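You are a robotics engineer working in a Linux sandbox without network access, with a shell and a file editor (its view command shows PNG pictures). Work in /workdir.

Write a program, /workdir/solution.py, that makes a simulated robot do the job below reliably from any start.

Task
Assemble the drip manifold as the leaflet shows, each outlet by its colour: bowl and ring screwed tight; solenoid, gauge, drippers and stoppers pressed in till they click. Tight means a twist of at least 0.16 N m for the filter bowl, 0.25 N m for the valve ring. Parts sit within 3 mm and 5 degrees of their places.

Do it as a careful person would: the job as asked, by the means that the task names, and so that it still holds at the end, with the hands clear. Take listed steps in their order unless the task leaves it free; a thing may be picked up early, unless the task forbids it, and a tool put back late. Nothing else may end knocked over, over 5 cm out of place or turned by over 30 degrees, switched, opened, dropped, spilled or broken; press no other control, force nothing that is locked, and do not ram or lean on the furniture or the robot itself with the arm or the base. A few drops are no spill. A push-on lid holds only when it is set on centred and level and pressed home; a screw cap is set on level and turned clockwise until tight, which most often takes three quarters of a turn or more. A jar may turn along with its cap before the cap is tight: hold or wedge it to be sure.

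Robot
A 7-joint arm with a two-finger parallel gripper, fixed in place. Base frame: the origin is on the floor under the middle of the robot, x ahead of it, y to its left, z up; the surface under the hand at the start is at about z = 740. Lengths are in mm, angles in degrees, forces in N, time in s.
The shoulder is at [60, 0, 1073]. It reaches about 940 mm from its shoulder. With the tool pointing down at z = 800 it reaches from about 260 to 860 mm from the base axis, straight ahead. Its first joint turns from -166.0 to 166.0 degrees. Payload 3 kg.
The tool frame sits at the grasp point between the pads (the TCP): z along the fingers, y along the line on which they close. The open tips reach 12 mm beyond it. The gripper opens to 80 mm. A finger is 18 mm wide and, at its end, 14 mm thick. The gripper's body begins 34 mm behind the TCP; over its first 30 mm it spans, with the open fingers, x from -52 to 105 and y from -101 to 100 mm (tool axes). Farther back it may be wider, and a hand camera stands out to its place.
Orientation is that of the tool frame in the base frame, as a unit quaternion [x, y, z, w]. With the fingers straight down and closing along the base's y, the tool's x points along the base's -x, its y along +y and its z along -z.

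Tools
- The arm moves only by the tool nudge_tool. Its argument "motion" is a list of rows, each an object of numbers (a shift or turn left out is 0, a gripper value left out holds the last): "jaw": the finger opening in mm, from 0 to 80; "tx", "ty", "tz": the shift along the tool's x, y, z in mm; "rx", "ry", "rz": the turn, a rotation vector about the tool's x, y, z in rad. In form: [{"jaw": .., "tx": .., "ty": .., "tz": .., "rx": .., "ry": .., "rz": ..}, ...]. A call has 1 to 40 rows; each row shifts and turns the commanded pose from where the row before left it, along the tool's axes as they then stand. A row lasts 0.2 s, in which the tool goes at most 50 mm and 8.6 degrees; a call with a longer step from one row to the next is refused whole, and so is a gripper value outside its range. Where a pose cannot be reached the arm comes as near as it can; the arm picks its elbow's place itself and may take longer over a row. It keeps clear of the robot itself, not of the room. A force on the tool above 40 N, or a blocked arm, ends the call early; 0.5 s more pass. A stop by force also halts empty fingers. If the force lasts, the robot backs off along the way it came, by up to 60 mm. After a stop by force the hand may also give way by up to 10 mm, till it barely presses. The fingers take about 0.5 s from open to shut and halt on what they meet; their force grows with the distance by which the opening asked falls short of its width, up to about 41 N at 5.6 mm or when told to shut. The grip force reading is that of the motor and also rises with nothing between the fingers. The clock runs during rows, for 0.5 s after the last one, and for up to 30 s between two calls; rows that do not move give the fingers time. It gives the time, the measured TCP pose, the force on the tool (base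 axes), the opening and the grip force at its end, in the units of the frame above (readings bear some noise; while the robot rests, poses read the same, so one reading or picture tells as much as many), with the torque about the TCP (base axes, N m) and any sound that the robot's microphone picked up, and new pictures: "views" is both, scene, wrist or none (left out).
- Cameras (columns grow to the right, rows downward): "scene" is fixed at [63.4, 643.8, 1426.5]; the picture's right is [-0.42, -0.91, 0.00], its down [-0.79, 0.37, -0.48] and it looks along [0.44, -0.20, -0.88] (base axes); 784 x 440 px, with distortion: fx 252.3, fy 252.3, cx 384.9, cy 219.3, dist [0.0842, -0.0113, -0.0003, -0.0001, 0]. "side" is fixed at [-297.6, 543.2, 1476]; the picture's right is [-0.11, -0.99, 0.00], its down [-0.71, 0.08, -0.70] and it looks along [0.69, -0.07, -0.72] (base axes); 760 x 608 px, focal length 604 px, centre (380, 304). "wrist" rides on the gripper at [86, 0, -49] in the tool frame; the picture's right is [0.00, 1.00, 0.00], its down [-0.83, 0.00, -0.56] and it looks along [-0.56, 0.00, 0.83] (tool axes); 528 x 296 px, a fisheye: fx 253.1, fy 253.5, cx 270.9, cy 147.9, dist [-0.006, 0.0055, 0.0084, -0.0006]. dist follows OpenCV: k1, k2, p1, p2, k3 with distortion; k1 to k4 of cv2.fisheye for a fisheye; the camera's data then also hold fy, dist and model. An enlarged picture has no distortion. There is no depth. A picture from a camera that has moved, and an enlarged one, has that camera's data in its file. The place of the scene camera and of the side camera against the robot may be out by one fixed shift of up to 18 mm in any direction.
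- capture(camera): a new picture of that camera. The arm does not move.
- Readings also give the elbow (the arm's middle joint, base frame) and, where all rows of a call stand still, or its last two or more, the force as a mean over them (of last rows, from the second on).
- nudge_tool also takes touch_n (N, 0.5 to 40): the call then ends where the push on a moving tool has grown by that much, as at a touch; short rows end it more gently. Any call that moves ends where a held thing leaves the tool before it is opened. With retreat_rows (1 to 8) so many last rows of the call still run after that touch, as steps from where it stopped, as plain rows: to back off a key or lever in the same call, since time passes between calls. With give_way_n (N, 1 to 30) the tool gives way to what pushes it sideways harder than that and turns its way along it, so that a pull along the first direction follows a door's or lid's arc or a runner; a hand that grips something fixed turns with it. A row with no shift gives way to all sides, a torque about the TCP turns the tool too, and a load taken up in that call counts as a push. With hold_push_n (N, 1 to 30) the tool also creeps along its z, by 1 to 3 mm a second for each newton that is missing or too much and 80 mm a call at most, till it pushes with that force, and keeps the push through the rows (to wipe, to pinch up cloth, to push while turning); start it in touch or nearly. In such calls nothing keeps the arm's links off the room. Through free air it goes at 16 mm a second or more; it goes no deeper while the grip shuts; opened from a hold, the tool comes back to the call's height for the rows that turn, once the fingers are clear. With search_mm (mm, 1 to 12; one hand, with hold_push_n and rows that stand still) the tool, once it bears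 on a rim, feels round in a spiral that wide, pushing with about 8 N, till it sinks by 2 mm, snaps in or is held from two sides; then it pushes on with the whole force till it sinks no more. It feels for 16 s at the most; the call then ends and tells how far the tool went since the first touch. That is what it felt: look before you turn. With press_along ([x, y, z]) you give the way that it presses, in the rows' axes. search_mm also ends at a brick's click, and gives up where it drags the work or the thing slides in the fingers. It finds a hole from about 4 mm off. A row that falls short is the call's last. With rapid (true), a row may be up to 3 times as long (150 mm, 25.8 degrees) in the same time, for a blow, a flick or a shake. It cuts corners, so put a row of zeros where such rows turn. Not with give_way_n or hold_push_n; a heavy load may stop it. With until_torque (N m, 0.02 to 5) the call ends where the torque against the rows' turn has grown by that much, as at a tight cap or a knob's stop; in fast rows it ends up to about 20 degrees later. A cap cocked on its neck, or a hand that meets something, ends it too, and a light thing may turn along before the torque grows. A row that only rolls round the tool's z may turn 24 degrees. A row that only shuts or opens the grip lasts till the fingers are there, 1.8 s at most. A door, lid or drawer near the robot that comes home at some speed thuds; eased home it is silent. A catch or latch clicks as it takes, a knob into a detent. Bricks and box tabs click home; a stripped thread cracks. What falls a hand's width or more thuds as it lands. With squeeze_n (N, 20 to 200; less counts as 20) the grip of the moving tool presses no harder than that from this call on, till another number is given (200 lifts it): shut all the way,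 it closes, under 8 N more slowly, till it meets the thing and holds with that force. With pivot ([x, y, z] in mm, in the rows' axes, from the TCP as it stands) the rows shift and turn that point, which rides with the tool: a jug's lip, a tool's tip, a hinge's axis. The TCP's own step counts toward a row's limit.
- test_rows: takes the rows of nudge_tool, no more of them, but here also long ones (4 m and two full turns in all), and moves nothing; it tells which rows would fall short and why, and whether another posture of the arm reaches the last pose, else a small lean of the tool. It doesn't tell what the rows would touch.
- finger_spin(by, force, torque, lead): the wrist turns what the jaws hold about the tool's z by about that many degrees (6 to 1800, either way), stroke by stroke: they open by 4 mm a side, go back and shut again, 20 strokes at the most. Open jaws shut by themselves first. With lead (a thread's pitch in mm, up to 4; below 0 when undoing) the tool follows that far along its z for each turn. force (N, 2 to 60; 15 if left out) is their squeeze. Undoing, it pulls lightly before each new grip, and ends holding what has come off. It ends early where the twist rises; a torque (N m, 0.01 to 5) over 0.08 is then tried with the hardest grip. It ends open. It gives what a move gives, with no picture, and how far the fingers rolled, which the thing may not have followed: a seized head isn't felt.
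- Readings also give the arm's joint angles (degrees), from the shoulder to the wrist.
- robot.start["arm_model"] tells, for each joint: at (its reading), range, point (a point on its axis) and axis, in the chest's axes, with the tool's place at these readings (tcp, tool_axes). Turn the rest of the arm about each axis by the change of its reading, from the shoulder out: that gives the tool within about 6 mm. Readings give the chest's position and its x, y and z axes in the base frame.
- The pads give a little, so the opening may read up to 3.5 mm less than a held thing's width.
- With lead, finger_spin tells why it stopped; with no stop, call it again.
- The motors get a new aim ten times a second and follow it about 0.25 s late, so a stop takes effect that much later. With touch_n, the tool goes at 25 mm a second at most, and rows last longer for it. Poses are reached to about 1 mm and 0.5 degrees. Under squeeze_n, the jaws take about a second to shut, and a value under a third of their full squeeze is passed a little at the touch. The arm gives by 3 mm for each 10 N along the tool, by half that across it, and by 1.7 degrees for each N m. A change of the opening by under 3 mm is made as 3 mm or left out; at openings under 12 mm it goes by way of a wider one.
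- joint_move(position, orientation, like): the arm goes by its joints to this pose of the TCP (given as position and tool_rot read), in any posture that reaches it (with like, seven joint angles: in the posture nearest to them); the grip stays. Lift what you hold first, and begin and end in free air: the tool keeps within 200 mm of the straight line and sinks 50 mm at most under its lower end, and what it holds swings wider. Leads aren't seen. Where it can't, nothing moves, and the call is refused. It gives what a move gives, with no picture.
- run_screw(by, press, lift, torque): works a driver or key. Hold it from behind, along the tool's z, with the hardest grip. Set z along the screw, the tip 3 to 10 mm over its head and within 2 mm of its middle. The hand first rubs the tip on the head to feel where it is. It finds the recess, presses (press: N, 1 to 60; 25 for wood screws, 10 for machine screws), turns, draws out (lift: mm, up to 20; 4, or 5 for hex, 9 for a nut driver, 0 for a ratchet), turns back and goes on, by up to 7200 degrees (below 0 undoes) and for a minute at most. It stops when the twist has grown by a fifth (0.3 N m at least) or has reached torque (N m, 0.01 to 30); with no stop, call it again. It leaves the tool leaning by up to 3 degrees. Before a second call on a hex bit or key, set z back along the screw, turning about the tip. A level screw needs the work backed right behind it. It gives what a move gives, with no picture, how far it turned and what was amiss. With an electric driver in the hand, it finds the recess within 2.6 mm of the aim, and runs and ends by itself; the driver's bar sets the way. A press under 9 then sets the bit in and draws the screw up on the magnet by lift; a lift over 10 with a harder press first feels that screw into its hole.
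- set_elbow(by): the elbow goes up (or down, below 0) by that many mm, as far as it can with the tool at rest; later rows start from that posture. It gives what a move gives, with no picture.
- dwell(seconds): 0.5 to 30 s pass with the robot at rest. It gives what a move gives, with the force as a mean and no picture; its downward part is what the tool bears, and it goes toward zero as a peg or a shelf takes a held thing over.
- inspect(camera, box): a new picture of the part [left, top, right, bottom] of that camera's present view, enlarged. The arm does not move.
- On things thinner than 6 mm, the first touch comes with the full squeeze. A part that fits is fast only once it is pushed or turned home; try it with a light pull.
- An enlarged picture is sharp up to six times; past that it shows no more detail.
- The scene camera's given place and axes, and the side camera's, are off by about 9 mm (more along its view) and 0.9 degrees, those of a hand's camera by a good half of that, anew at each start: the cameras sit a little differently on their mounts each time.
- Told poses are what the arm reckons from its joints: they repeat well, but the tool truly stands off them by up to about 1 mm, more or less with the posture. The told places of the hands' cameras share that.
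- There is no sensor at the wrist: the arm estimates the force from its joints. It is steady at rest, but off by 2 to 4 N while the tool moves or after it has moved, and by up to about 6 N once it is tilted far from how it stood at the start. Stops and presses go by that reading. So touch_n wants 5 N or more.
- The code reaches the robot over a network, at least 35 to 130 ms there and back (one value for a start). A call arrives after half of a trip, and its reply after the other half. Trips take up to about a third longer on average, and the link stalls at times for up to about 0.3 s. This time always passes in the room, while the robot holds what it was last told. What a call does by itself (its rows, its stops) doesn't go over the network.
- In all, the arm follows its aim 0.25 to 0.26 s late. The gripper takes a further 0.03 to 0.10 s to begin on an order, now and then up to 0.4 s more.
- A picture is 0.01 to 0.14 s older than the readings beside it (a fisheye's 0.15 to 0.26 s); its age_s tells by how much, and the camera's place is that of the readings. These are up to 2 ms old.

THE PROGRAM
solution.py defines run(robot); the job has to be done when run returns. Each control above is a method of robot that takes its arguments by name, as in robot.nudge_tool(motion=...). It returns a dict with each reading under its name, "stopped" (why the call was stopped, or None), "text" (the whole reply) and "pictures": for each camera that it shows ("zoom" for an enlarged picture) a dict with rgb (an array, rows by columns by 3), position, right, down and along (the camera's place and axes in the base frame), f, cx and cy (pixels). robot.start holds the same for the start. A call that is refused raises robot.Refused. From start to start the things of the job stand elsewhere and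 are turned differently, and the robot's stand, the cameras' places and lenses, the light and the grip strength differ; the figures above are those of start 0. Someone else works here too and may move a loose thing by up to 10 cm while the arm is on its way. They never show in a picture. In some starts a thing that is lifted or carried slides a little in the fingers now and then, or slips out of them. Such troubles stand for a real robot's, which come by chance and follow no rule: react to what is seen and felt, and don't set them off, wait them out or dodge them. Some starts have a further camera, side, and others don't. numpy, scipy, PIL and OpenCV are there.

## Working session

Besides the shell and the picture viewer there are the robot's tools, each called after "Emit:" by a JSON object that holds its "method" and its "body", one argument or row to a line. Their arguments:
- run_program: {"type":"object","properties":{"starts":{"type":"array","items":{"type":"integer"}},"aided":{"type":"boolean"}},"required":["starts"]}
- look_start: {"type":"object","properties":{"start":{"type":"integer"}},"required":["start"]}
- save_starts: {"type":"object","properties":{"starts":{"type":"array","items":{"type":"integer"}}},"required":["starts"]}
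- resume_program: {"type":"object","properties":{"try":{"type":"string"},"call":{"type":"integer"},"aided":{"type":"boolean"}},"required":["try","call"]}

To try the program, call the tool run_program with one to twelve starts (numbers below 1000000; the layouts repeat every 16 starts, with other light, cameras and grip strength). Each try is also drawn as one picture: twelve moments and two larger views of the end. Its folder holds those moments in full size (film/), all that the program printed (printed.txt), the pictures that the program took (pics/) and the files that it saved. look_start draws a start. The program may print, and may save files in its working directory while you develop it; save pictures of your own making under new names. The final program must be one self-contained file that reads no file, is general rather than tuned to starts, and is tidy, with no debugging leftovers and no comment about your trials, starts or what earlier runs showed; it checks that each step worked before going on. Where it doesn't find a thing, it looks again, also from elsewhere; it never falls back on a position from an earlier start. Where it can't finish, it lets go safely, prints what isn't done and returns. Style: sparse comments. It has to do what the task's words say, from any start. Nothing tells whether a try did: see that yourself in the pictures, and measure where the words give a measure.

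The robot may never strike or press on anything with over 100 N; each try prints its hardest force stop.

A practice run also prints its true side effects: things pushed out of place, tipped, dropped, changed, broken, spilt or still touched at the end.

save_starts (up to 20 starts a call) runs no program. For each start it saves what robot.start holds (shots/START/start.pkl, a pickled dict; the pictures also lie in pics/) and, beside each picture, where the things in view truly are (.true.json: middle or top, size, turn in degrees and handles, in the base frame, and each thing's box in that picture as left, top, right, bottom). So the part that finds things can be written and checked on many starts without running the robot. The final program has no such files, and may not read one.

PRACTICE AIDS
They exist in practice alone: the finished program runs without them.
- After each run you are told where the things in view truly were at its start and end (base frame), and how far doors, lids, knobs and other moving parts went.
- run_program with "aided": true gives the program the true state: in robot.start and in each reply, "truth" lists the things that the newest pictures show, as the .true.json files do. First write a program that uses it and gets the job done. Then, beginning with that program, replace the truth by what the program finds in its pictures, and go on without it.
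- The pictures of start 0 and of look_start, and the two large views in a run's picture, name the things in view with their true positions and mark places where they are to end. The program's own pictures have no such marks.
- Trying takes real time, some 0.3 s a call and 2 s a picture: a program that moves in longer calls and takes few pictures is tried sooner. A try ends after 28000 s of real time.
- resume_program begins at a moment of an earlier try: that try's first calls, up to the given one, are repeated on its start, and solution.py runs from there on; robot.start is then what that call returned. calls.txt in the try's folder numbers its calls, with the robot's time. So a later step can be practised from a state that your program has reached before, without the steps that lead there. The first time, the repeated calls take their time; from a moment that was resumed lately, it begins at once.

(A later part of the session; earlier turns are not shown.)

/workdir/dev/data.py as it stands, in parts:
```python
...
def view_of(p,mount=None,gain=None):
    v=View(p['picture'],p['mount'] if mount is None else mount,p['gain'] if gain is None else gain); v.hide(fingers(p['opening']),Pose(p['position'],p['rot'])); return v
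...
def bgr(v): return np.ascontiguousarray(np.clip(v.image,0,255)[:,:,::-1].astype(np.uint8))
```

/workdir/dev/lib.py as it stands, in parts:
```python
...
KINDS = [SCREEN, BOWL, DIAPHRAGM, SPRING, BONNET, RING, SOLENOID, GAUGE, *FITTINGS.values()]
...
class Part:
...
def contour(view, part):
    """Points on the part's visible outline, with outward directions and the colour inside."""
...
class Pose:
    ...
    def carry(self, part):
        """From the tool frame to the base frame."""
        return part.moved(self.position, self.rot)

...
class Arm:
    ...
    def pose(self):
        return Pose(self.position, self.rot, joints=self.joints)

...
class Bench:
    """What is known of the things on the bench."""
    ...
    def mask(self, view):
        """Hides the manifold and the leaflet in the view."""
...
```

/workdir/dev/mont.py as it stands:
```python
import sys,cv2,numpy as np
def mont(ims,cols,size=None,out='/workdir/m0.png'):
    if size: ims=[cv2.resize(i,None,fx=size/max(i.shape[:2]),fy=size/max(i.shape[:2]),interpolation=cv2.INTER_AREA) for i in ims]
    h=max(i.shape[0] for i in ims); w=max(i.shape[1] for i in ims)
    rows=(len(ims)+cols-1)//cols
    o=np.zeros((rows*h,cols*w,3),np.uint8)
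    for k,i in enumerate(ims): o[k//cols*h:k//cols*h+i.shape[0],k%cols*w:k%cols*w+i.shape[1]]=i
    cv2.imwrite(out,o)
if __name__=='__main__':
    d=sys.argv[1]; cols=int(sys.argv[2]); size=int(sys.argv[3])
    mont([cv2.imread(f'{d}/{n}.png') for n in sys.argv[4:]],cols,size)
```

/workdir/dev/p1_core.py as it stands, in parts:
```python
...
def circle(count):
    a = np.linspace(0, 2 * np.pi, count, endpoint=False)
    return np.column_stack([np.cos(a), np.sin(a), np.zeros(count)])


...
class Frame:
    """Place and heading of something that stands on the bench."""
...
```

Emit:
{"method": "run_program", "body": {
  "starts": [6,32,33]
}}

```text
start 6: the program ran to its end; ended at 988 s after 841 calls; force stops 0; side effects: drip outlet1 is still touched; picture: runs/016_start6/film.png
truly, at the start (base frame, mm): filter screen middle [666.0, 536.0, 775.0], turned -60.0 degrees; valve diaphragm middle [671.0, 182.0, 749.0], turned -95.0 degrees; diaphragm spring middle [710.0, 330.0, 749.0], turned -179.0 degrees; valve bonnet middle [436.0, 433.0, 756.0], turned -40.0 degrees; filter bowl middle [651.0, 409.0, 763.0], turned 149.0 degrees; valve ring middle [368.0, 248.0, 749.0], turned 130.0 degrees; valve solenoid middle [693.0, -121.0, 753.0], turned -120.0 degrees; pressure gauge middle [762.0, -235.0, 758.0], turned 113.0 degrees; red dripper middle [451.0, 122.0, 750.0], turned 139.0 degrees; blue dripper middle [327.0, -236.0, 750.0], turned -48.0 degrees; black outlet stopper middle [423.0, -51.0, 752.0], turned -57.0 degrees; green dripper middle [778.0, -339.0, 750.0], turned 115.0 degrees; green dripper middle [684.0, -203.0, 750.0], turned 136.0 degrees; red dripper middle [723.0, -301.0, 750.0], turned -21.0 degrees; blue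 dripper middle [546.0, -455.0, 750.0], turned -118.0 degrees; black outlet stopper middle [377.0, -80.0, 752.0], turned -77.0 degrees
truly, at the end (base frame, mm): filter screen middle [553.0, 200.0, 805.0], turned -100.0 degrees; valve diaphragm middle [552.0, 122.0, 810.0], turned -91.0 degrees; diaphragm spring middle [552.0, 121.0, 814.0], turned 164.0 degrees; valve bonnet middle [552.0, 121.0, 824.0], turned -106.0 degrees; filter bowl middle [553.0, 199.0, 826.0], turned 158.0 degrees; valve ring middle [552.0, 121.0, 807.0], turned 111.0 degrees; valve solenoid middle [552.0, 121.0, 855.0], turned 2.0 degrees; pressure gauge middle [552.0, 55.0, 808.0], turned -43.0 degrees; red dripper middle [530.0, 0.0, 813.0], turned -140.0 degrees; blue dripper middle [330.0, -231.0, 931.0], turned -70.0 degrees; black outlet stopper middle [423.0, -51.0, 752.0], turned -57.0 degrees; green dripper middle [778.0, -339.0, 750.0], turned 115.0 degrees; green dripper middle [572.0, -1.0, 813.0], turned -61.0 degrees; red dripper middle [572.0, -41.0, 813.0], turned -39.0 degrees; blue dripper middle [572.0, -81.0, 813.0], turned -61.0 degrees; black outlet stopper middle [571.0, -121.0, 807.0], turned -127.0 degrees
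Not done: the blue dripper couldn't be fitted

start 32: the program ran to its end; ended at 323 s after 293 calls; force stops 0; side effects: none; picture: runs/016_start32/film.png
truly, at the start (base frame, mm): filter screen middle [369.0, 741.0, 775.0], turned -96.0 degrees; valve diaphragm middle [258.0, 789.0, 749.0], turned 127.0 degrees; diaphragm spring middle [324.0, 711.0, 749.0], turned 100.0 degrees; valve bonnet middle [132.0, 687.0, 756.0], turned 115.0 degrees; filter bowl middle [15.0, 615.0, 763.0], turned -159.0 degrees; valve ring middle [100.0, 559.0, 749.0], turned -71.0 degrees; valve solenoid middle [747.0, 291.0, 753.0], turned -137.0 degrees; pressure gauge middle [688.0, 175.0, 758.0], turned -149.0 degrees; red dripper middle [319.0, 293.0, 750.0], turned -149.0 degrees; blue dripper middle [716.0, 469.0, 750.0], turned -167.0 degrees; black outlet stopper middle [679.0, 91.0, 750.0], turned -105.0 degrees; green dripper middle [497.0, 502.0, 750.0], turned -129.0 degrees; green dripper middle [546.0, 297.0, 750.0], turned -108.0 degrees; red dripper middle [543.0, 552.0, 750.0], turned 100.0 degrees; blue dripper middle [749.0, 397.0, 750.0], turned 85.0 degrees; black outlet stopper middle [575.0, 462.0, 752.0], turned -165.0 degrees
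truly, at the end (base frame, mm): filter screen middle [247.0, 600.0, 805.0], turned -50.0 degrees; valve diaphragm middle [302.0, 546.0, 810.0], turned -172.0 degrees; diaphragm spring middle [324.0, 711.0, 749.0], turned 100.0 degrees; valve bonnet middle [132.0, 687.0, 756.0], turned 115.0 degrees; filter bowl middle [247.0, 601.0, 826.0], turned 162.0 degrees; valve ring middle [100.0, 559.0, 749.0], turned -71.0 degrees; valve solenoid middle [747.0, 291.0, 753.0], turned -137.0 degrees; pressure gauge middle [688.0, 175.0, 758.0], turned -149.0 degrees; red dripper middle [319.0, 293.0, 750.0], turned -149.0 degrees; blue dripper middle [716.0, 469.0, 750.0], turned -167.0 degrees; black outlet stopper middle [679.0, 91.0, 750.0], turned -105.0 degrees; green dripper middle [497.0, 502.0, 750.0], turned -129.0 degrees; green dripper middle [546.0, 297.0, 750.0], turned -108.0 degrees; red dripper middle [543.0, 552.0, 750.0], turned 100.0 degrees; blue dripper middle [749.0, 397.0, 750.0], turned 85.0 degrees; black outlet stopper middle [575.0, 462.0, 752.0], turned -165.0 degrees
Not done: no spring can be found

start 33: the program ran to its end; ended at 783 s after 765 calls; force stops 1, the hardest at 40 N; side effects: none; picture: runs/016_start33/film.png
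truly, at the start (base frame, mm): filter screen middle [510.0, 570.0, 775.0], turned 118.0 degrees; valve diaphragm middle [414.0, 275.0, 749.0], turned -152.0 degrees; diaphragm spring middle [444.0, 188.0, 749.0], turned -28.0 degrees; valve bonnet middle [752.0, 446.0, 756.0], turned 70.0 degrees; filter bowl middle [614.0, 377.0, 763.0], turned 10.0 degrees; valve ring middle [410.0, 390.0, 749.0], turned -33.0 degrees; valve solenoid middle [352.0, -87.0, 753.0], turned -45.0 degrees; pressure gauge middle [330.0, -181.0, 758.0], turned 122.0 degrees; red dripper middle [546.0, -370.0, 750.0], turned -105.0 degrees; blue dripper middle [376.0, -285.0, 750.0], turned -115.0 degrees; black outlet stopper middle [450.0, -52.0, 752.0], turned -175.0 degrees; green dripper middle [662.0, 84.0, 750.0], turned 166.0 degrees; green dripper middle [372.0, 143.0, 750.0], turned 29.0 degrees; red dripper middle [496.0, -430.0, 750.0], turned -139.0 degrees; blue dripper middle [739.0, -175.0, 750.0], turned -94.0 degrees; black outlet stopper middle [349.0, -21.0, 752.0], turned 57.0 degrees
truly, at the end (base frame, mm): filter screen middle [569.0, 256.0, 805.0], turned 78.0 degrees; valve diaphragm middle [554.0, 179.0, 810.0], turned -177.0 degrees; diaphragm spring middle [554.0, 179.0, 814.0], turned -54.0 degrees; valve bonnet middle [554.0, 179.0, 824.0], turned 159.0 degrees; filter bowl middle [569.0, 256.0, 826.0], turned -29.0 degrees; valve ring middle [554.0, 179.0, 807.0], turned -111.0 degrees; valve solenoid middle [554.0, 179.0, 855.0], turned -21.0 degrees; pressure gauge middle [542.0, 115.0, 808.0], turned -88.0 degrees; red dripper middle [546.0, -370.0, 750.0], turned -105.0 degrees; blue dripper middle [376.0, -285.0, 750.0], turned -115.0 degrees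; black outlet stopper middle [445.0, -51.0, 752.0], turned -176.0 degrees; green dripper middle [662.0, 84.0, 750.0], turned 166.0 degrees; green dripper middle [372.0, 143.0, 750.0], turned 29.0 degrees; red dripper middle [496.0, -430.0, 750.0], turned -139.0 degrees; blue dripper middle [739.0, -175.0, 750.0], turned -94.0 degrees; black outlet stopper middle [349.0, -21.0, 752.0], turned 57.0 degrees
Not done: the gauge couldn't be fitted
```

```bash
cd /workdir/runs && grep -v "learn\|sink\|turned" 016_start6/log.txt | cut -c1-170 | sed 's/np.float64//g' | head -150
```

```text
manifold (Frame(x=(546.01475), y=(-51.706093750000036), yaw=270, z=740.0), 0.7294517159461975)
leaflet [-148.   208.5    1. ] 0.6820124983787537 ['green', 'red', 'blue', 'black', 'red', 'blue', 'black', 'green']
calibrated Frame(x=(550.7159653346487), y=(-59.929735501766146), yaw=(270.109248834766), z=(740.072382636377)) [ 4.2 -3.1  3.9  0.
survey 14 t 46.0
== filter screen t 46.0
 pick filter screen [-596.4  117.1   35.1] tilt 0 pitch -12 cost 0.3 t 46.0
  seen [ 0.6 -0.3  0.1] 0.2
  in hand [11.8 -0.  61.1] [-0.1 -0.8 -0.1] pitch -11.9 -10.7 score 0.92 w 23.6 36
  in hand [11.8 -0.  61.1] [0.  0.2 3.3] pitch -11.9 -9.7 score 0.59 w 23.6 37
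  SLID [0.8 0.8 3.2] 1.039515895930906
  port [-0.1 -0.5  1.8] score 0.80 41 1 38
  aim yaw -100 cost 0.7 lift 0 [ 26.   7.  -3. 138. -14.  26.  45.]
  home? [-0.1 -0.3  1.5] tilt 0.3 score 0.48 agree 0.54 39
== filter bowl t 86.8
 pick filter bowl [-469.2  102.9   23.6] tilt 0 pitch 0 cost 0.1 t 86.8
  seen [-0.1 -0.9  0. ] 0.5
  in hand [-0.3 -0.  33.9] [-2.6  0.4  0.4] pitch 0.1 3.9 score 0.56 w 43.6 43
  in hand [-0.3 -0.  33.9] [-2.1  0.3  0.7] pitch 0.1 0.9 score 0.65 w 43.6 44
  SLID [-0.7  0.   0.3] -3.0429490736898765
  port [0.4 1.7 0.2] score 0.77 51 2 45
  aim yaw -50 cost 0.3 lift 0 [ 21.  12.   1. 132.  -1.  36. -18.]
  screw from 7.1 -177.0 73.0
   twists [0.23, 0.8, 0.97]
  home? [ 0.8 -0.1  0.9] tilt 1.5 score 0.68 agree 0.67 46
realign [-0.1  0.1 -0.2] 0.0906808310935503 0.8209681510925293 234 47
== diaphragm t 206.6
 pick diaphragm [-242.4  121.     8.9] tilt 0 pitch 0 cost 0.2 t 206.6
  seen [0.1 0.1 0. ] 0.5
  in hand [ 0.3  0.  22.8] [-4.5 -0.   1.1] pitch 0.1 9.0 score 0.42 w 8.8 51
  in hand [ 0.3  0.  22.8] [-3.2  0.   0.6] pitch 0.1 4.7 score 0.17 w 8.8 52
  port [0.3 0.7 0.4] score 0.71 46 1 53
  aim yaw -60 cost 1.5 lift 0 [ 13.  11.   0. 136.  -0.  33. -16.]
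  home? [1.5 0.4 0.7] tilt 6.3 score 0.79 agree 0.95 54
== spring t 235.9
 pick spring [-391.6  159.4    8.7] tilt 90 pitch 45 cost 0.8 t 235.9
  TROUBLE the spring isn't where it was
 pick spring [-390.5  158.     9. ] tilt 0 pitch 0 cost 0.3 t 244.6
  seen [ 1.9 -0.1 -0. ] 0.3
  in hand [-0.1  0.  20.5] [-2.6  0.   1.6] pitch -0.1 1.8 score 0.88 w 17.2 60
  in hand [-0.1  0.  20.5] [ 0.9 -0.2 -0.5] pitch -0.1 -2.4 score 0.80 w 17.2 61
  SLID [ 2.8 -0.2 -2.1] -4.1860417219693495
  port [ 0.  -0.2  0.1] score 0.37 37 1 62
  aim yaw -80 cost 1.2 lift 0 [ 17.  11.  -3. 136.   1.  32.   3.]
  SEARCH 14.048670461213078
    CALL n 2 t279.4; p: [550.3, 122.3, 825.0]; force: [1.0, 0.5, 0.0]; mf: [1.02, 1.71, 6.3]; moment: [0.17, 0.14, 0.11]; width: 16.6; g: 21.4; the tool went since the fi
   he tool's z of: [160.0, -260.0];the tool went since the first touch: [-3.7, 0.2, -12.8];chest position: [-0.0, 0.1, 1073.0];chest axes: [[1.0, 0.0, 0.0], [0.0, 1.0, 0.
  home? [-0.1  0.6  2. ] tilt 0.5 score 0.62 agree 0.57 63
== bonnet t 283.9
 pick bonnet [-493.4 -115.2   16.2] tilt 0 pitch 0 cost 0.1 t 283.9
  seen [ 0.4  0.4 -0.2] 0.3
  in hand [ 0.3  0.  21.4] [ 0.4 -0.5 -0.6] pitch -0.0 -1.2 score 0.93 w 31.0 67
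  in hand [ 0.3  0.  21.4] [-0.2 -0.2  2. ] pitch -0.0 -1.2 score 0.90 w 30.8 68
  SLID [-0.6  0.3  2.6] -0.023498377662756864
  port [0.2 0.4 0.1] score 0.25 29 1 69
  aim yaw -80 cost 0.5 lift 0 [ 15.  12.  -1. 136.   0.  33.   4.]
  home? [-0.4 -0.7  0.9] tilt 2.1 score 0.89 agree 0.94 70
== valve ring t 317.9
 pick valve ring [-307.9 -183.3    9. ] tilt 0 pitch 0 cost 0.7 t 317.9
  seen [-0.3  0.4  0.2] 0.8
  in hand [ 0.3 -0.  17.8] [ 0.1 -0.4 -0.5] pitch 0.7 -0.1 score 0.82 w 58.8 74
  in hand [ 0.3 -0.  17.8] [-0.2 -0.3 -0.6] pitch 0.7 0.1 score 0.75 w 58.8 75
  port [ 0.8 -0.4  0.2] score 0.54 36 1 76
  aim yaw -50 cost 0.8 lift 0 [ 20.   8.  -6. 136.   1.  37. -27.]
  screw from 6.9 -108.0 12.0
   twists [0.63, 0.81, 0.81]
  home? [ 1.  -0.2  0.4] tilt 0.3 score 0.65 agree 0.68 77
realign [ 0.1 -0.7 -0.1] -0.3917258969797217 0.816615331135099 230 78
== solenoid t 455.1
survey 10 t 484.0
 pick solenoid [ 59.9 142.7  13.5] tilt 90 pitch 0 cost 0.8 t 484.0
  seen [ 0.   0.9 -0.1] 3.0
  in hand [30.   0.   3.2] [-0.  -0.3 -3.6] pitch -90.3 -99.4 score 0.66 w 25.8 98
  parked [-396.3 -133.4   13.9]
 pick solenoid [-402.4 -130.4   13.5] tilt 90 pitch 45 cost 0.9 t 515.8
  seen [1.1 0.7 0. ] 2.5
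  in hand [21.5  0.  24.5] [-2.9 -0.1  2.1] pitch -45.2 -42.3 score 0.72 w 26.0 105
  in hand [21.5  0.  24.5] [-2.9 -0.3  0.6] pitch -45.2 -41.4 score 0.73 w 26.0 106
  SLID [ 0.3 -0.1 -1.7] 0.9127575431450907
  port [0.3 0.3 0.5] score 0.77 42 1 107
  aim yaw 60 cost 0.5 lift 0 [   3.   26.    2.  105.   23.   88. -154.]
  home? [-0.6  1.  -0.8] tilt 0.2 score 0.88 agree 0.83 108
== gauge t 559.5
 pick gauge [172.5 213.   17.6] tilt 1 pitch 0 cost 0.2 t 559.5
  seen [-0.8  1.  -0.2] 1.0
  in hand [-0.1  0.  28.7] [ 1.6 -0.3 -0.9] pitch -0.5 3.8 score 0.52 w 39.2 114
  in hand [-0.1  0.  28.7] [ 1.6  0.2 -0.9] pitch -0.5 3.3 score 0.46 w 39.2 115
  port [0.1 0.3 0. ] score 2.28 120 3 116
  aim yaw -140 cost 0.7 lift 0 [  8.  10.  -2. 139.  -0.  31.  57.]
  home? [-0.2  0.5  2.8] tilt 5.1 score 0.51 agree 0.49 117
== green dripper t 609.6
 pick green dripper [140.9 134.3   9.8] tilt 90 pitch 40 cost 3.2 t 609.6
  TROUBLE the green dripper isn't where it was
 pick green dripper [ 94.  109.4   9.9] tilt 90 pitch 45 cost 2.6 t 619.3
  TROUBLE the green dripper isn't where it was
 pick green dripper [53.3 89.7  9.9] tilt 90 pitch 45 cost 1.8 t 625.6
  seen [ 0.4  0.1 -0. ] 0.2
  in hand [11.   0.  18.2] [ 0.2  0.  -0.7] pitch -44.8 -45.7 score 0.96 w 18.8 133
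  in hand [11.   0.  18.2] [-1.9 -0.2  1.6] pitch -44.8 -39.7 score 0.82 w 18.8 134
  SLID [-0.8 -0.2  1. ] 6.042773365829348
  port [-0.6 -0.8  0.2] score 2.85 147 4 135
  aim yaw 40 cost 1.6 lift 0 [ -12.   30.    1.  107.   27.   81. -153.]
  SEARCH 10.385544152443345
    CALL n 2 t661.4; p: [573.1, -2.3, 819.5]; force: [-0.5, 0.3, -1.4]; mf: [-1.84, 0.75, 6.03]; moment: [0.21, -0.1, 0.04]; width: 18.8; g: 35.1; the tool went since the
   the tool's z of: [290.0, -110.0];the tool went since the first touch: [-2.9, 3.2, -7.5];chest position: [-0.0, 0.1, 1073.0];chest axes: [[1.0, 0.0, 0.0], [0.0, 1.0, 0.
  home? [ 0.4  0.5 -0.3] tilt 0.3 score 0.84 agree 0.83 136
== red dripper t 676.6
 pick red dripper [240.  173.8   9.9] tilt 90 pitch 45 cost 1.5 t 676.6
  seen [ 0.6 -0.4 -0. ] 0.1
  in hand [11.2 -0.  18.6] [ 0.6 -0.5 -1.1] pitch -44.8 -45.9 score 0.87 w 18.8 140
  in hand [11.2 -0.  18.6] [-2.2 -0.3  1.3] pitch -44.8 -39.1 score 0.77 w 18.8 141
  SLID [-1.2  0.2  1. ] 6.7958236126703895
  port [-0.2 -0.2  0.3] score 3.51 133 5 142
  aim yaw 40 cost 1.5 lift 0 [ -17.   32.    3.  105.   23.   83. -155.]
  SEARCH 10.26348851424541
    CALL n 2 t713.8; p: [573.2, -45.0, 827.2]; force: [-1.4, 1.4, -1.1]; mf: [-2.99, 1.48, 6.43]; moment: [0.03, -0.03, -0.17]; width: 18.8; g: 35.2; the tool went since 
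   he tool's z of: [290.0, -100.0];the tool went since the first touch: [-3.0, -0.1, -0.3];chest position: [-0.0, 0.1, 1073.0];chest axes: [[1.0, 0.0, 0.0], [0.0, 1.0, 0.
  TROUBLE the red dripper doesn't go in
  in hand [ 8.4  0.2 21. ] [ 1.1 -0.4 -1.3] pitch -38.0 -39.0 score 0.66 w 18.8 143
  port [ 0.2  0.  -0. ] score 3.72 159 5 144
  aim yaw 40 cost 1.4 lift 0 [ -13.   28.    0.  110.   23.   76. -154.]
  SEARCH 10.551167758400993
    CALL n 2 t736.0; p: [572.5, -42.2, 819.9]; force: [-1.1, 0.9, -0.6]; mf: [-4.48, 0.91, 5.47]; moment: [0.24, -0.08, -0.29]; width: 18.8; g: 35.2; the tool went since 
   the tool's z of: [290.0, -100.0];the tool went since the first touch: [-4.0, 2.3, -7.7];chest position: [-0.0, 0.1, 1073.0];chest axes: [[1.0, 0.0, 0.0], [0.0, 1.0, 0.
  home? [ 0.2  0.7 -0.5] tilt 0.3 score 0.83 agree 0.82 145
== blue dripper t 750.2
 pick blue dripper [393.8  -1.4  10. ] tilt 89 pitch 45 cost 2.3 t 750.2
  seen [ 0.2 -1.1 -0.1] 1.6
  in hand [11.2  0.  18.3] [-0.  -0.4 -0.5] pitch -44.5 -44.7 score 0.72 w 18.8 149
  in hand [11.2  0.  18.3] [-3.  -0.4  1.1] pitch -44.5 -38.3 score 0.78 w 18.8 150
  SLID [-1.4 -0.   0.3] 6.479414601419663
  port [0.2 0.2 0.2] score 3.54 139 5 151
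  aim yaw 40 cost 1.7 lift 0 [ -21.   33.    4.  102.   21.   85. -156.]
  SEARCH 10.496772295467622
    CALL n 2 t794.5; p: [573.0, -82.9, 817.8]; force: [-0.8, 0.7, -2.6]; mf: [-2.47, 0.62, 4.59]; moment: [0.13, 0.06, -0.19]; width: 18.8; g: 35.3; the tool went since t
   the tool's z of: [300.0, -100.0];the tool went since the first touch: [-2.5, 2.7, -8.6];chest position: [-0.0, 0.1, 1073.0];chest axes: [[1.0, 0.0, 0.0], [0.0, 1.0, 0.
  home? [ 0.1  0.6 -0.1] tilt 0.2 score 0.82 agree 0.83 152
== black stopper t 808.4
 pick black stopper [  20.7 -172.9   11.7] tilt 0 pitch 0 cost 1.6 t 808.4
  seen [-0.7 -0.2 -0.1] 0.1
  in hand [ 0.2  0.  20.5] [ 0.1 -0.1  0.1] pitch 0.1 -0.7 score 0.91 w 18.8 157
  in hand [ 0.2  0.  20.5] [-0.6 -0.4  0.1] pitch 0.1 -0.3 score 0.98 w 18.8 158
  port [ 0.1  0.3 -0. ] score 2.41 142 3 159
  aim yaw 40 cost 1.4 lift 0 [ -14.   14.    1.  133.   -1.   33. -142.]
  home? [0.2 0.3 0. ] tilt 0.1 score 0.92 agree 0.42 160
== red dripper t 851.6
 pick red dripper [-183.1  -99.6   10. ] tilt 90 pitch -10 cost 3.5 t 851.6
  seen [ 0.1 -0.5 -0. ] 0.8
  in hand [18.9  0.   1.8] [-0.4 -0.2 -1.9] pitch -100.0 -101.4 score 0.73 w 18.6 164
  parked [-337.3 -162.3   10.1]
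 pick red dripper [-334.8 -163.7    9.9] tilt 90 pitch 45 cost 1.0 t 887.9
```

```bash
cd /workdir/runs && grep -v "learn\|sink\|turned" 016_start6/log.txt | cut -c1-150 | tail -n +151 | grep -v "^   t\|^   he" | uniq | head -22; tail -1 016_start6/log.txt; echo; grep -A14 "== gauge" 016_start33/log.txt | cut -c1-200; grep "TROUBLE\|CALL\|SLID" 016_start33/log.txt | cut -c1-260| head -24; cat > ../dev/data2.py <<'E'
from data import *
KN={k.name:k for k in KINDS}
def load(run):
    out=[]
    with open(f'/workdir/runs/{run}/pics.pkl','rb') as f:
        while True:
            try: out.append(pickle.load(f))
            except EOFError: return out
def PP(t): return t and Part(KN[t[0]],*t[1:])
def V(P,i):
    p=dict(P[i]); p['picture']=dict(p['picture'],rgb=cv2.imdecode(p['picture']['rgb'],1)); v=view_of(p); v.number=i; v.pose=Pose(p['position'],p['rot']); v.held=PP(p['held']); v.point=p['point']
    b=v.bench=Bench(); b.frame=p['frame'] and Frame(*p['frame']); b.leaflet=p['leaflet'] and Frame(*p['leaflet']); b.loose=[PP(t) for t in p['loose']]; b.fitted=[PP(t) for t in p['fitted']]; b.racks=p['racks'].astype(float)
    return v
def draw(v,parts=(),label=None,cols=((0,255,255),(255,0,255),(255,255,0))):
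    im=bgr(v)
    for p,c in zip(parts,cols):
        for u in contour(v,p)[1]: cv2.circle(im,tuple(map(int,u*8-4)),6,c,-1,cv2.LINE_AA,3)
    cv2.putText(im,str(v.number if label is None else label),(5,22),0,.7,(255,255,255),2); return im
E
```

```text
  seen [ 0.4 -0.1  0.1] 0.5
  in hand [11.2  0.  18.2] [ 0.6 -0.3 -1.2] pitch -45.1 -46.6 score 0.90 w 18.8 171
  in hand [11.2  0.  18.2] [-0.7 -0.5 -1.4] pitch -45.1 -45.2 score 0.79 w 18.8 172
  SLID [-0.9 -0.2 -0.5] 1.4866274993099893
  port [-0.3  0.8  0.6] score 1.32 66 2 173
  aim yaw -20 cost 2.4 lift 0 [ -12.   10.    0.  142.   72.   48. -141.]
  SEARCH 9.347203044427602
    CALL n 2 t921.6; p: [529.3, -4.1, 816.3]; force: [0.9, 2.5, -1.8]; mf: [0.57, 4.21, 3.45]; moment: [0.07, -0.13, 0.16]; width: 18.8; g: 35.5; the 
   ut the tool's z of: [260.0, -60.0];the tool went since the first touch: [0.2, 1.0, -8.6];chest position: [0.1, 0.1, 1072.8];chest axes: [[1.0, 0.0,
  home? [0.5 0.2 0.5] tilt 0.3 score 0.77 agree 0.79 174
== blue dripper t 934.1
 pick blue dripper [ 177.1 -222.7   10. ] tilt 90 pitch 0 cost 1.2 t 934.1
  seen [-0.5 -0.1 -0.1] 0.7
  in hand [18.2  0.   3.7] [-0.4 -0.2 -0.9] pitch -90.2 -91.1 score 0.81 w 18.4 178
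  parked [ 166.4 -222.2   10.9]
 pick blue dripper [ 171.7 -220.1    9.9] tilt 91 pitch 45 cost 1.4 t 966.4
  seen [0.5 0.1 0.1] 0.9
  in hand [10.7 -0.  17.6] [ 0.3 -0.1 -0.7] pitch -45.0 -45.4 score 0.75 w 18.8 184
  TROUBLE the robot refused a move: it found no way there; nothing moved
END t 984.1 pics 185 cpu 55
END t 984.1 pics 185 cpu 55

== gauge t 543.5
 pick gauge [ 171.8 -218.5   17.4] tilt 0 pitch 0 cost 1.9 t 543.5
    learn [ 172. -218.] [('gauge', 0, 0.73), ('gauge', 91, 0.66)] 116
  seen [-1.2  1.7  0. ] 0.0
  in hand [ 0.   0.  29.3] [ 2.  -0.3 -1.3] pitch -0.5 3.6 score 0.59 w 38.9 117
  in hand [ 0.   0.  29.3] [-0.5  0.2 -0.5] pitch -0.5 4.0 score 0.55 w 38.9 118
  SLID [-2.4  0.4  0.8] 0.37969249101302216
  port [0.2 0.5 0.1] score 1.68 88 3 119
  aim yaw -140 cost 0.8 lift 0 [  9.  11.   3. 137.  -2.  32.  64.]
     sink 11.1 [0.2 0.2] [0.1 1.1 2.4] 
     sink 11.1 [0.2 0.1] [-2.7  0.2 10.9] 
  SEARCH 11.088951910951323
    CALL n 2 t578.8; p: [551.0, 104.3, 820.3]; force: [0.2, 1.1, 1.3]; mf: [-1.12, 0.56, 6.81]; moment: [-0.23, -0.05, 0.07]; width: 38.9; g: 41.4; the tool went since the first touch: [1.2, -2.9, -10
   e tool's z of: [100.0, -310.0];the tool went since the first touch: [1.2, -2.9, -10.2];chest position: [-0.1, -0.1, 1073.1];chest axes: [[1.0, 0.0, 0.0], [0.0, 1.0, 0.0], [0.0, 0.0, 1.0]];stopped i
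     sink 3.2 [ 1.6 -2.4] [ 2.6 -4.3  2.5] 
  TROUBLE the filter bowl isn't where it was
  SLID [ 0.8 -0.1 -1. ] -4.893422908455443
  SLID [ 2.2  0.3 -1.5] -0.3277979018419673
  SLID [ 0.6 -0.8  0.2] -0.2544751675733554
  SLID [-2.4  0.4  0.8] 0.37969249101302216
    CALL n 2 t578.8; p: [551.0, 104.3, 820.3]; force: [0.2, 1.1, 1.3]; mf: [-1.12, 0.56, 6.81]; moment: [-0.23, -0.05, 0.07]; width: 38.9; g: 41.4; the tool went since the first touch: [1.2, -2.9, -10.2] | stopped in row 2: it sank and bears again, or is held 
    CALL n 3 t588.2; p: [551.1, 104.4, 819.1]; force: [-2.1, -1.3, 1.7]; mf: [-2.9, -10.34, 28.5]; moment: [-0.37, 0.13, 0.04]; width: 38.9; g: 42.3; heard: snap; stops so far: 1, the hardest at 40 N | stopped in row 3: the force on the tool passed its limit a
  TROUBLE a small step was stopped: stopped in row 3: the force on the tool passed its limit at 40 N (the readings are from after the stop); the commanded pose is now the measured one
  SLID [-0.3  0.3 -0. ] -3.776217573937863
  TROUBLE the gauge doesn't click
  TROUBLE the gauge lies where the hand can't take it
  TROUBLE the gauge lies where the hand can't take it
  TROUBLE the gauge lies where the hand can't take it
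  TROUBLE the gauge lies where the hand can't take it
  TROUBLE the gauge lies where the hand can't take it
  TROUBLE the gauge lies where the hand can't take it
  TROUBLE the gauge lies where the hand can't take it
  TROUBLE the gauge lies where the hand can't take it
```

```bash
cd /workdir/dev && cat > v1.py <<'E'
from data2 import *
import sys
P=load(sys.argv[1]); ims=[]
for i in map(int,sys.argv[4:]):
    v=V(P,i); ims.append(draw(v,[v.pose.carry(v.held)] if v.held and 'in_hand' in P[i]['why'] else []))
mont(ims,int(sys.argv[2]),int(sys.argv[3]))
E
python v1.py 016_start6 4 330 133 134 36 37 67 68 60 61 43 44 51 52
```

```text
(no output)
```

View /workdir/m0.png

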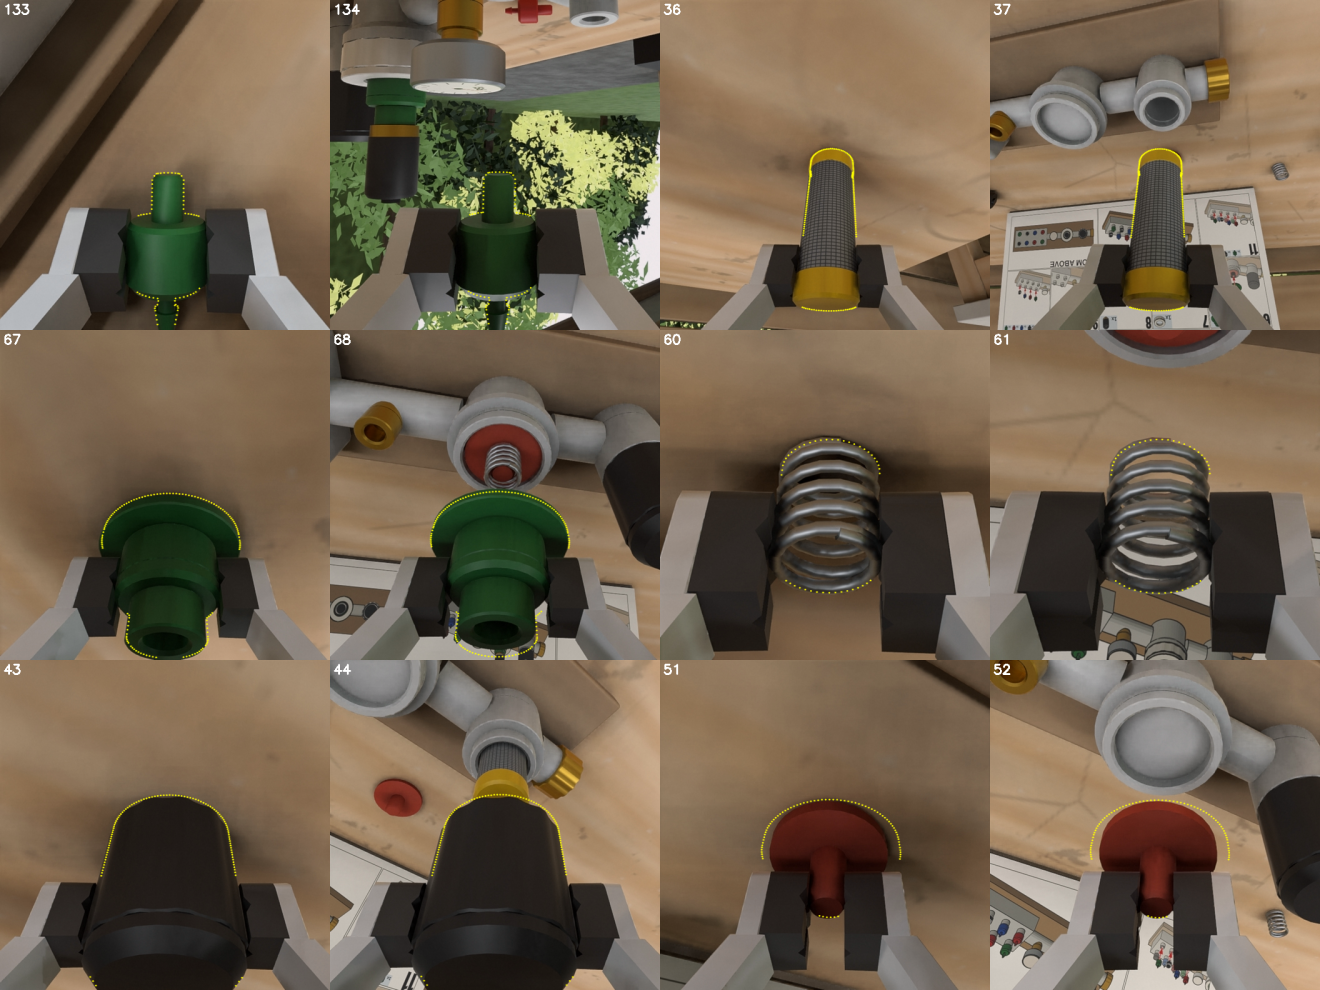

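```bash
cd /workdir/runs && for k in solenoid gauge "red dripper"; do awk "/== $k/,/home/" 016_start6/log.txt | grep "sink\|==" | tail -n 9 | head -9| tr -s ' ' | tr '\n' ';' | sed 's/sink//g'; echo; done; awk '/== gauge/,/TROUBLE/' 016_start33/log.txt | grep sink | tr -s ' ' | tr '\n' ';'| sed 's/sink//g'; echo; awk '/== green/,/seen/' 016_start6/log.txt | head -12 | cut -c1-170; grep learn 016_start32/log.txt | grep -i "\[-2[0-9][0-9]\. *1[0-9][0-9]" | cut -c1-150 | head -5; head -32 016_start6/log.txt | grep learn | cut -c1-130
```

```text
== solenoid t 455.1;  -0.2 [-0. -0.] [0.8 0.2 0.3] ;  0.3 [ 0.4 -0.6] [ 2.7 -1.6 1.7] ;  2.6 [ 0.4 -0.6] [-0.3 -0.9 6.6] ;  2.5 [ 0.4 -0.6] [-1.3 -1. 10. ] ;  2.5 [ 0.5 -0.5] [-2.1 -1. 12.8] ;  2.4 [ 0.5 -0.4] [-0.9 -1.9 14.9] ;  2.3 [ 0.6 -0.4] [-2.6 -2.1 20.4] ;  1.4 [ 0.8 -1. ] [-0.7 -3.5 20.1] snap;
  5.1 [ 0.3 -1.1] [ 2. -3.5 2. ] ;  1.4 [ 0.5 -0.8] [ 1.8 -6.9 4.4] ;  1.3 [ 0.5 -0.8] [ 0.3 -7.1 8.3] ;  1.3 [ 0.5 -0.8] [-1.4 -7.3 12.7] ;  3.8 [ 0.4 -0.7] [-0.3 -1.5 6.1] ;  3.8 [ 0.4 -0.7] [-2.1 -1.9 10.9] ;  3.7 [ 0.4 -0.7] [-3.8 -2. 15.7] ;  3.6 [ 0.4 -0.7] [-4.8 -2.1 18.1] ;  2.8 [ 0.3 -1.2] [-5.9 -2.8 21.1] snap;
  0.5 [-0.7 0. ] [ 0.3 -0.4 0.3] ;  -0.5 [0.6 0.3] [ 0.1 -0.4 0.5] ;  9.5 [ 0.6 -0.1] [0.4 1.3 2.6] ;  9.3 [ 0.5 -0.1] [-1. 3.8 12. ] ;  3.0 [0.1 0.9] [-1. 0. 3.8] ;  2.9 [0.2 1. ] [-1.4 0.4 6.5] ;  2.9 [0.2 0.9] [-2.3 0.7 9.6] ;  2.6 [0.2 0.9] [-3.6 1.2 14.9] ;  1.9 [-0.2 0.7] [-5.9 -0.4 16.4] snap;
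  11.1 [0.2 0.2] [0.1 1.1 2.4] ;  11.1 [0.2 0.1] [-2.7 0.2 10.9] ;  3.2 [ 1.6 -2.4] [ 2.6 -4.3 2.5] ;  3.1 [ 1.6 -2.3] [ 1.4 -8.1 8.1] ;  3.0 [ 1.7 -2.3] [-0.4 -8.6 13.1] ;  3.0 [ 1.7 -2.3] [-2.1 -9. 17.8] ;  2.9 [ 1.7 -2.3] [-3. -9.2 20.2] ;
== green dripper t 609.6
 pick green dripper [140.9 134.3   9.8] tilt 90 pitch 40 cost 3.2 t 609.6
    learn [197. -31.] [] 119
    learn [119. 121.] [('green dripper', 90, 0.84), ('green dripper', 90, 0.67)] 120
    learn [ 53. 237.] [] 121
    learn [221.  99.] [] 122
    learn [141. 134.] [] 123
  TROUBLE the green dripper isn't where it was
 pick green dripper [ 94.  109.4   9.9] tilt 90 pitch 45 cost 2.6 t 619.3
    learn [34. 58.] [] 125
    learn [53. 89.] [('green dripper', 90, 0.84), ('green dripper', 90, 0.84)] 126
    learn [ 94. 109.] [] 127
    learn [-280.  130.] [] 30
    learn [-277.  199.] [('filter screen', 0, 0.84), ('spring', 90, 0.58), ('spring', 90, 0.57)] 34
    learn [-273.  185.] [('filter screen', 0, 0.78)] 41
    learn [-226.  135.] [] 55
    learn [-283.  131.] [] 62
    learn [-309. -182.] [('valve ring', 0, 0.8), ('valve ring', 89, 0.42)] 8
    learn [-184.  -99.] [('red dripper', 90, 0.81), ('red dripper', 90, 0.68), ('diaphragm', 136, 0.42), ('diaphragm', 135, 0.4)] 
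    learn [-492. -115.] [('bonnet', 0, 0.96), ('bonnet', 115, 0.56)] 10
    learn [-249.  113.] [('diaphragm', 0, 0.87), ('diaphragm', 135, 0.46)] 11
    learn [-467.  100.] [('solenoid', 90, 0.38), ('solenoid', 0, 0.39), ('filter bowl', 0, 0.55), ('filter bowl', 90, 0.4)] 12
    learn [-392.  158.] [('spring', 90, 0.59), ('spring', 90, 0.53)] 13
    learn [ 174. -221.] [] 15
    learn [  24. -173.] [('black stopper', 0, 0.74), ('spring', 0, 0.56), ('black stopper', 61, 0.73), ('spring', 90, 0.5)] 16
    learn [  -7. -126.] [('black stopper', 0, 0.78), ('spring', 90, 0.57), ('spring', 0, 0.57), ('black stopper', 62, 0.7)] 17
    learn [ 59. 143.] [] 18
    learn [393.  -6.] [('blue dripper', 89, 0.68), ('blue dripper', 90, 0.59)] 20
    learn [140. 130.] [('green dripper', 90, 0.81), ('green dripper', 90, 0.81)] 22
    learn [ 8. 42.] [] 24
    learn [244. 170.] [('red dripper', 90, 0.89), ('red dripper', 90, 0.68), ('diaphragm', 135, 0.4), ('diaphragm', 135, 0.38)] 25
    learn [278. 225.] [('green dripper', 90, 0.78), ('green dripper', 89, 0.78)] 26
    learn [164. 222.] [('gauge', 1, 0.82), ('gauge', 90, 0.6)] 27
    learn [-609.  126.] [('filter screen', 0, 0.85), ('spring', 90, 0.61), ('spring', 90, 0.59), ('gauge', 180, 0.27)] 31
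    learn [-350.  309.] [('valve ring', 90, 0.36), ('valve ring', 90, 0.39)] 32
    learn [-387.  133.] [] 34
    learn [-596.  117.] [('filter screen', 0, 0.87)] 35
```

```bash
cd /workdir/dev && cat > v2.py <<'E'
from data2 import *
import sys
ims=[]
for a in sys.argv[1:]:
    r,ns=a.split(':'); P=load(r)
    for i in map(int,ns.split(',')):
        v=V(P,i); v.bench.mask(v); im=draw(v); im[v.hidden>0]=im[v.hidden>0]//2+np.uint8([60,0,60]); c=v.colours
        m=np.dstack([c['blue']+c['grey'],c['green']+c['grey']*.6+c['yellow'],c['red']+c['yellow']+c['black']*.5]); m=(np.clip(m,0,1)*255).astype(np.uint8)
        ims+=[im,m]
mont(ims,6,220)
E
python v2.py 016_start6:15,18,13,12,34,16 016_start32:30,34,41,55,62
```

```text
(no output)
```

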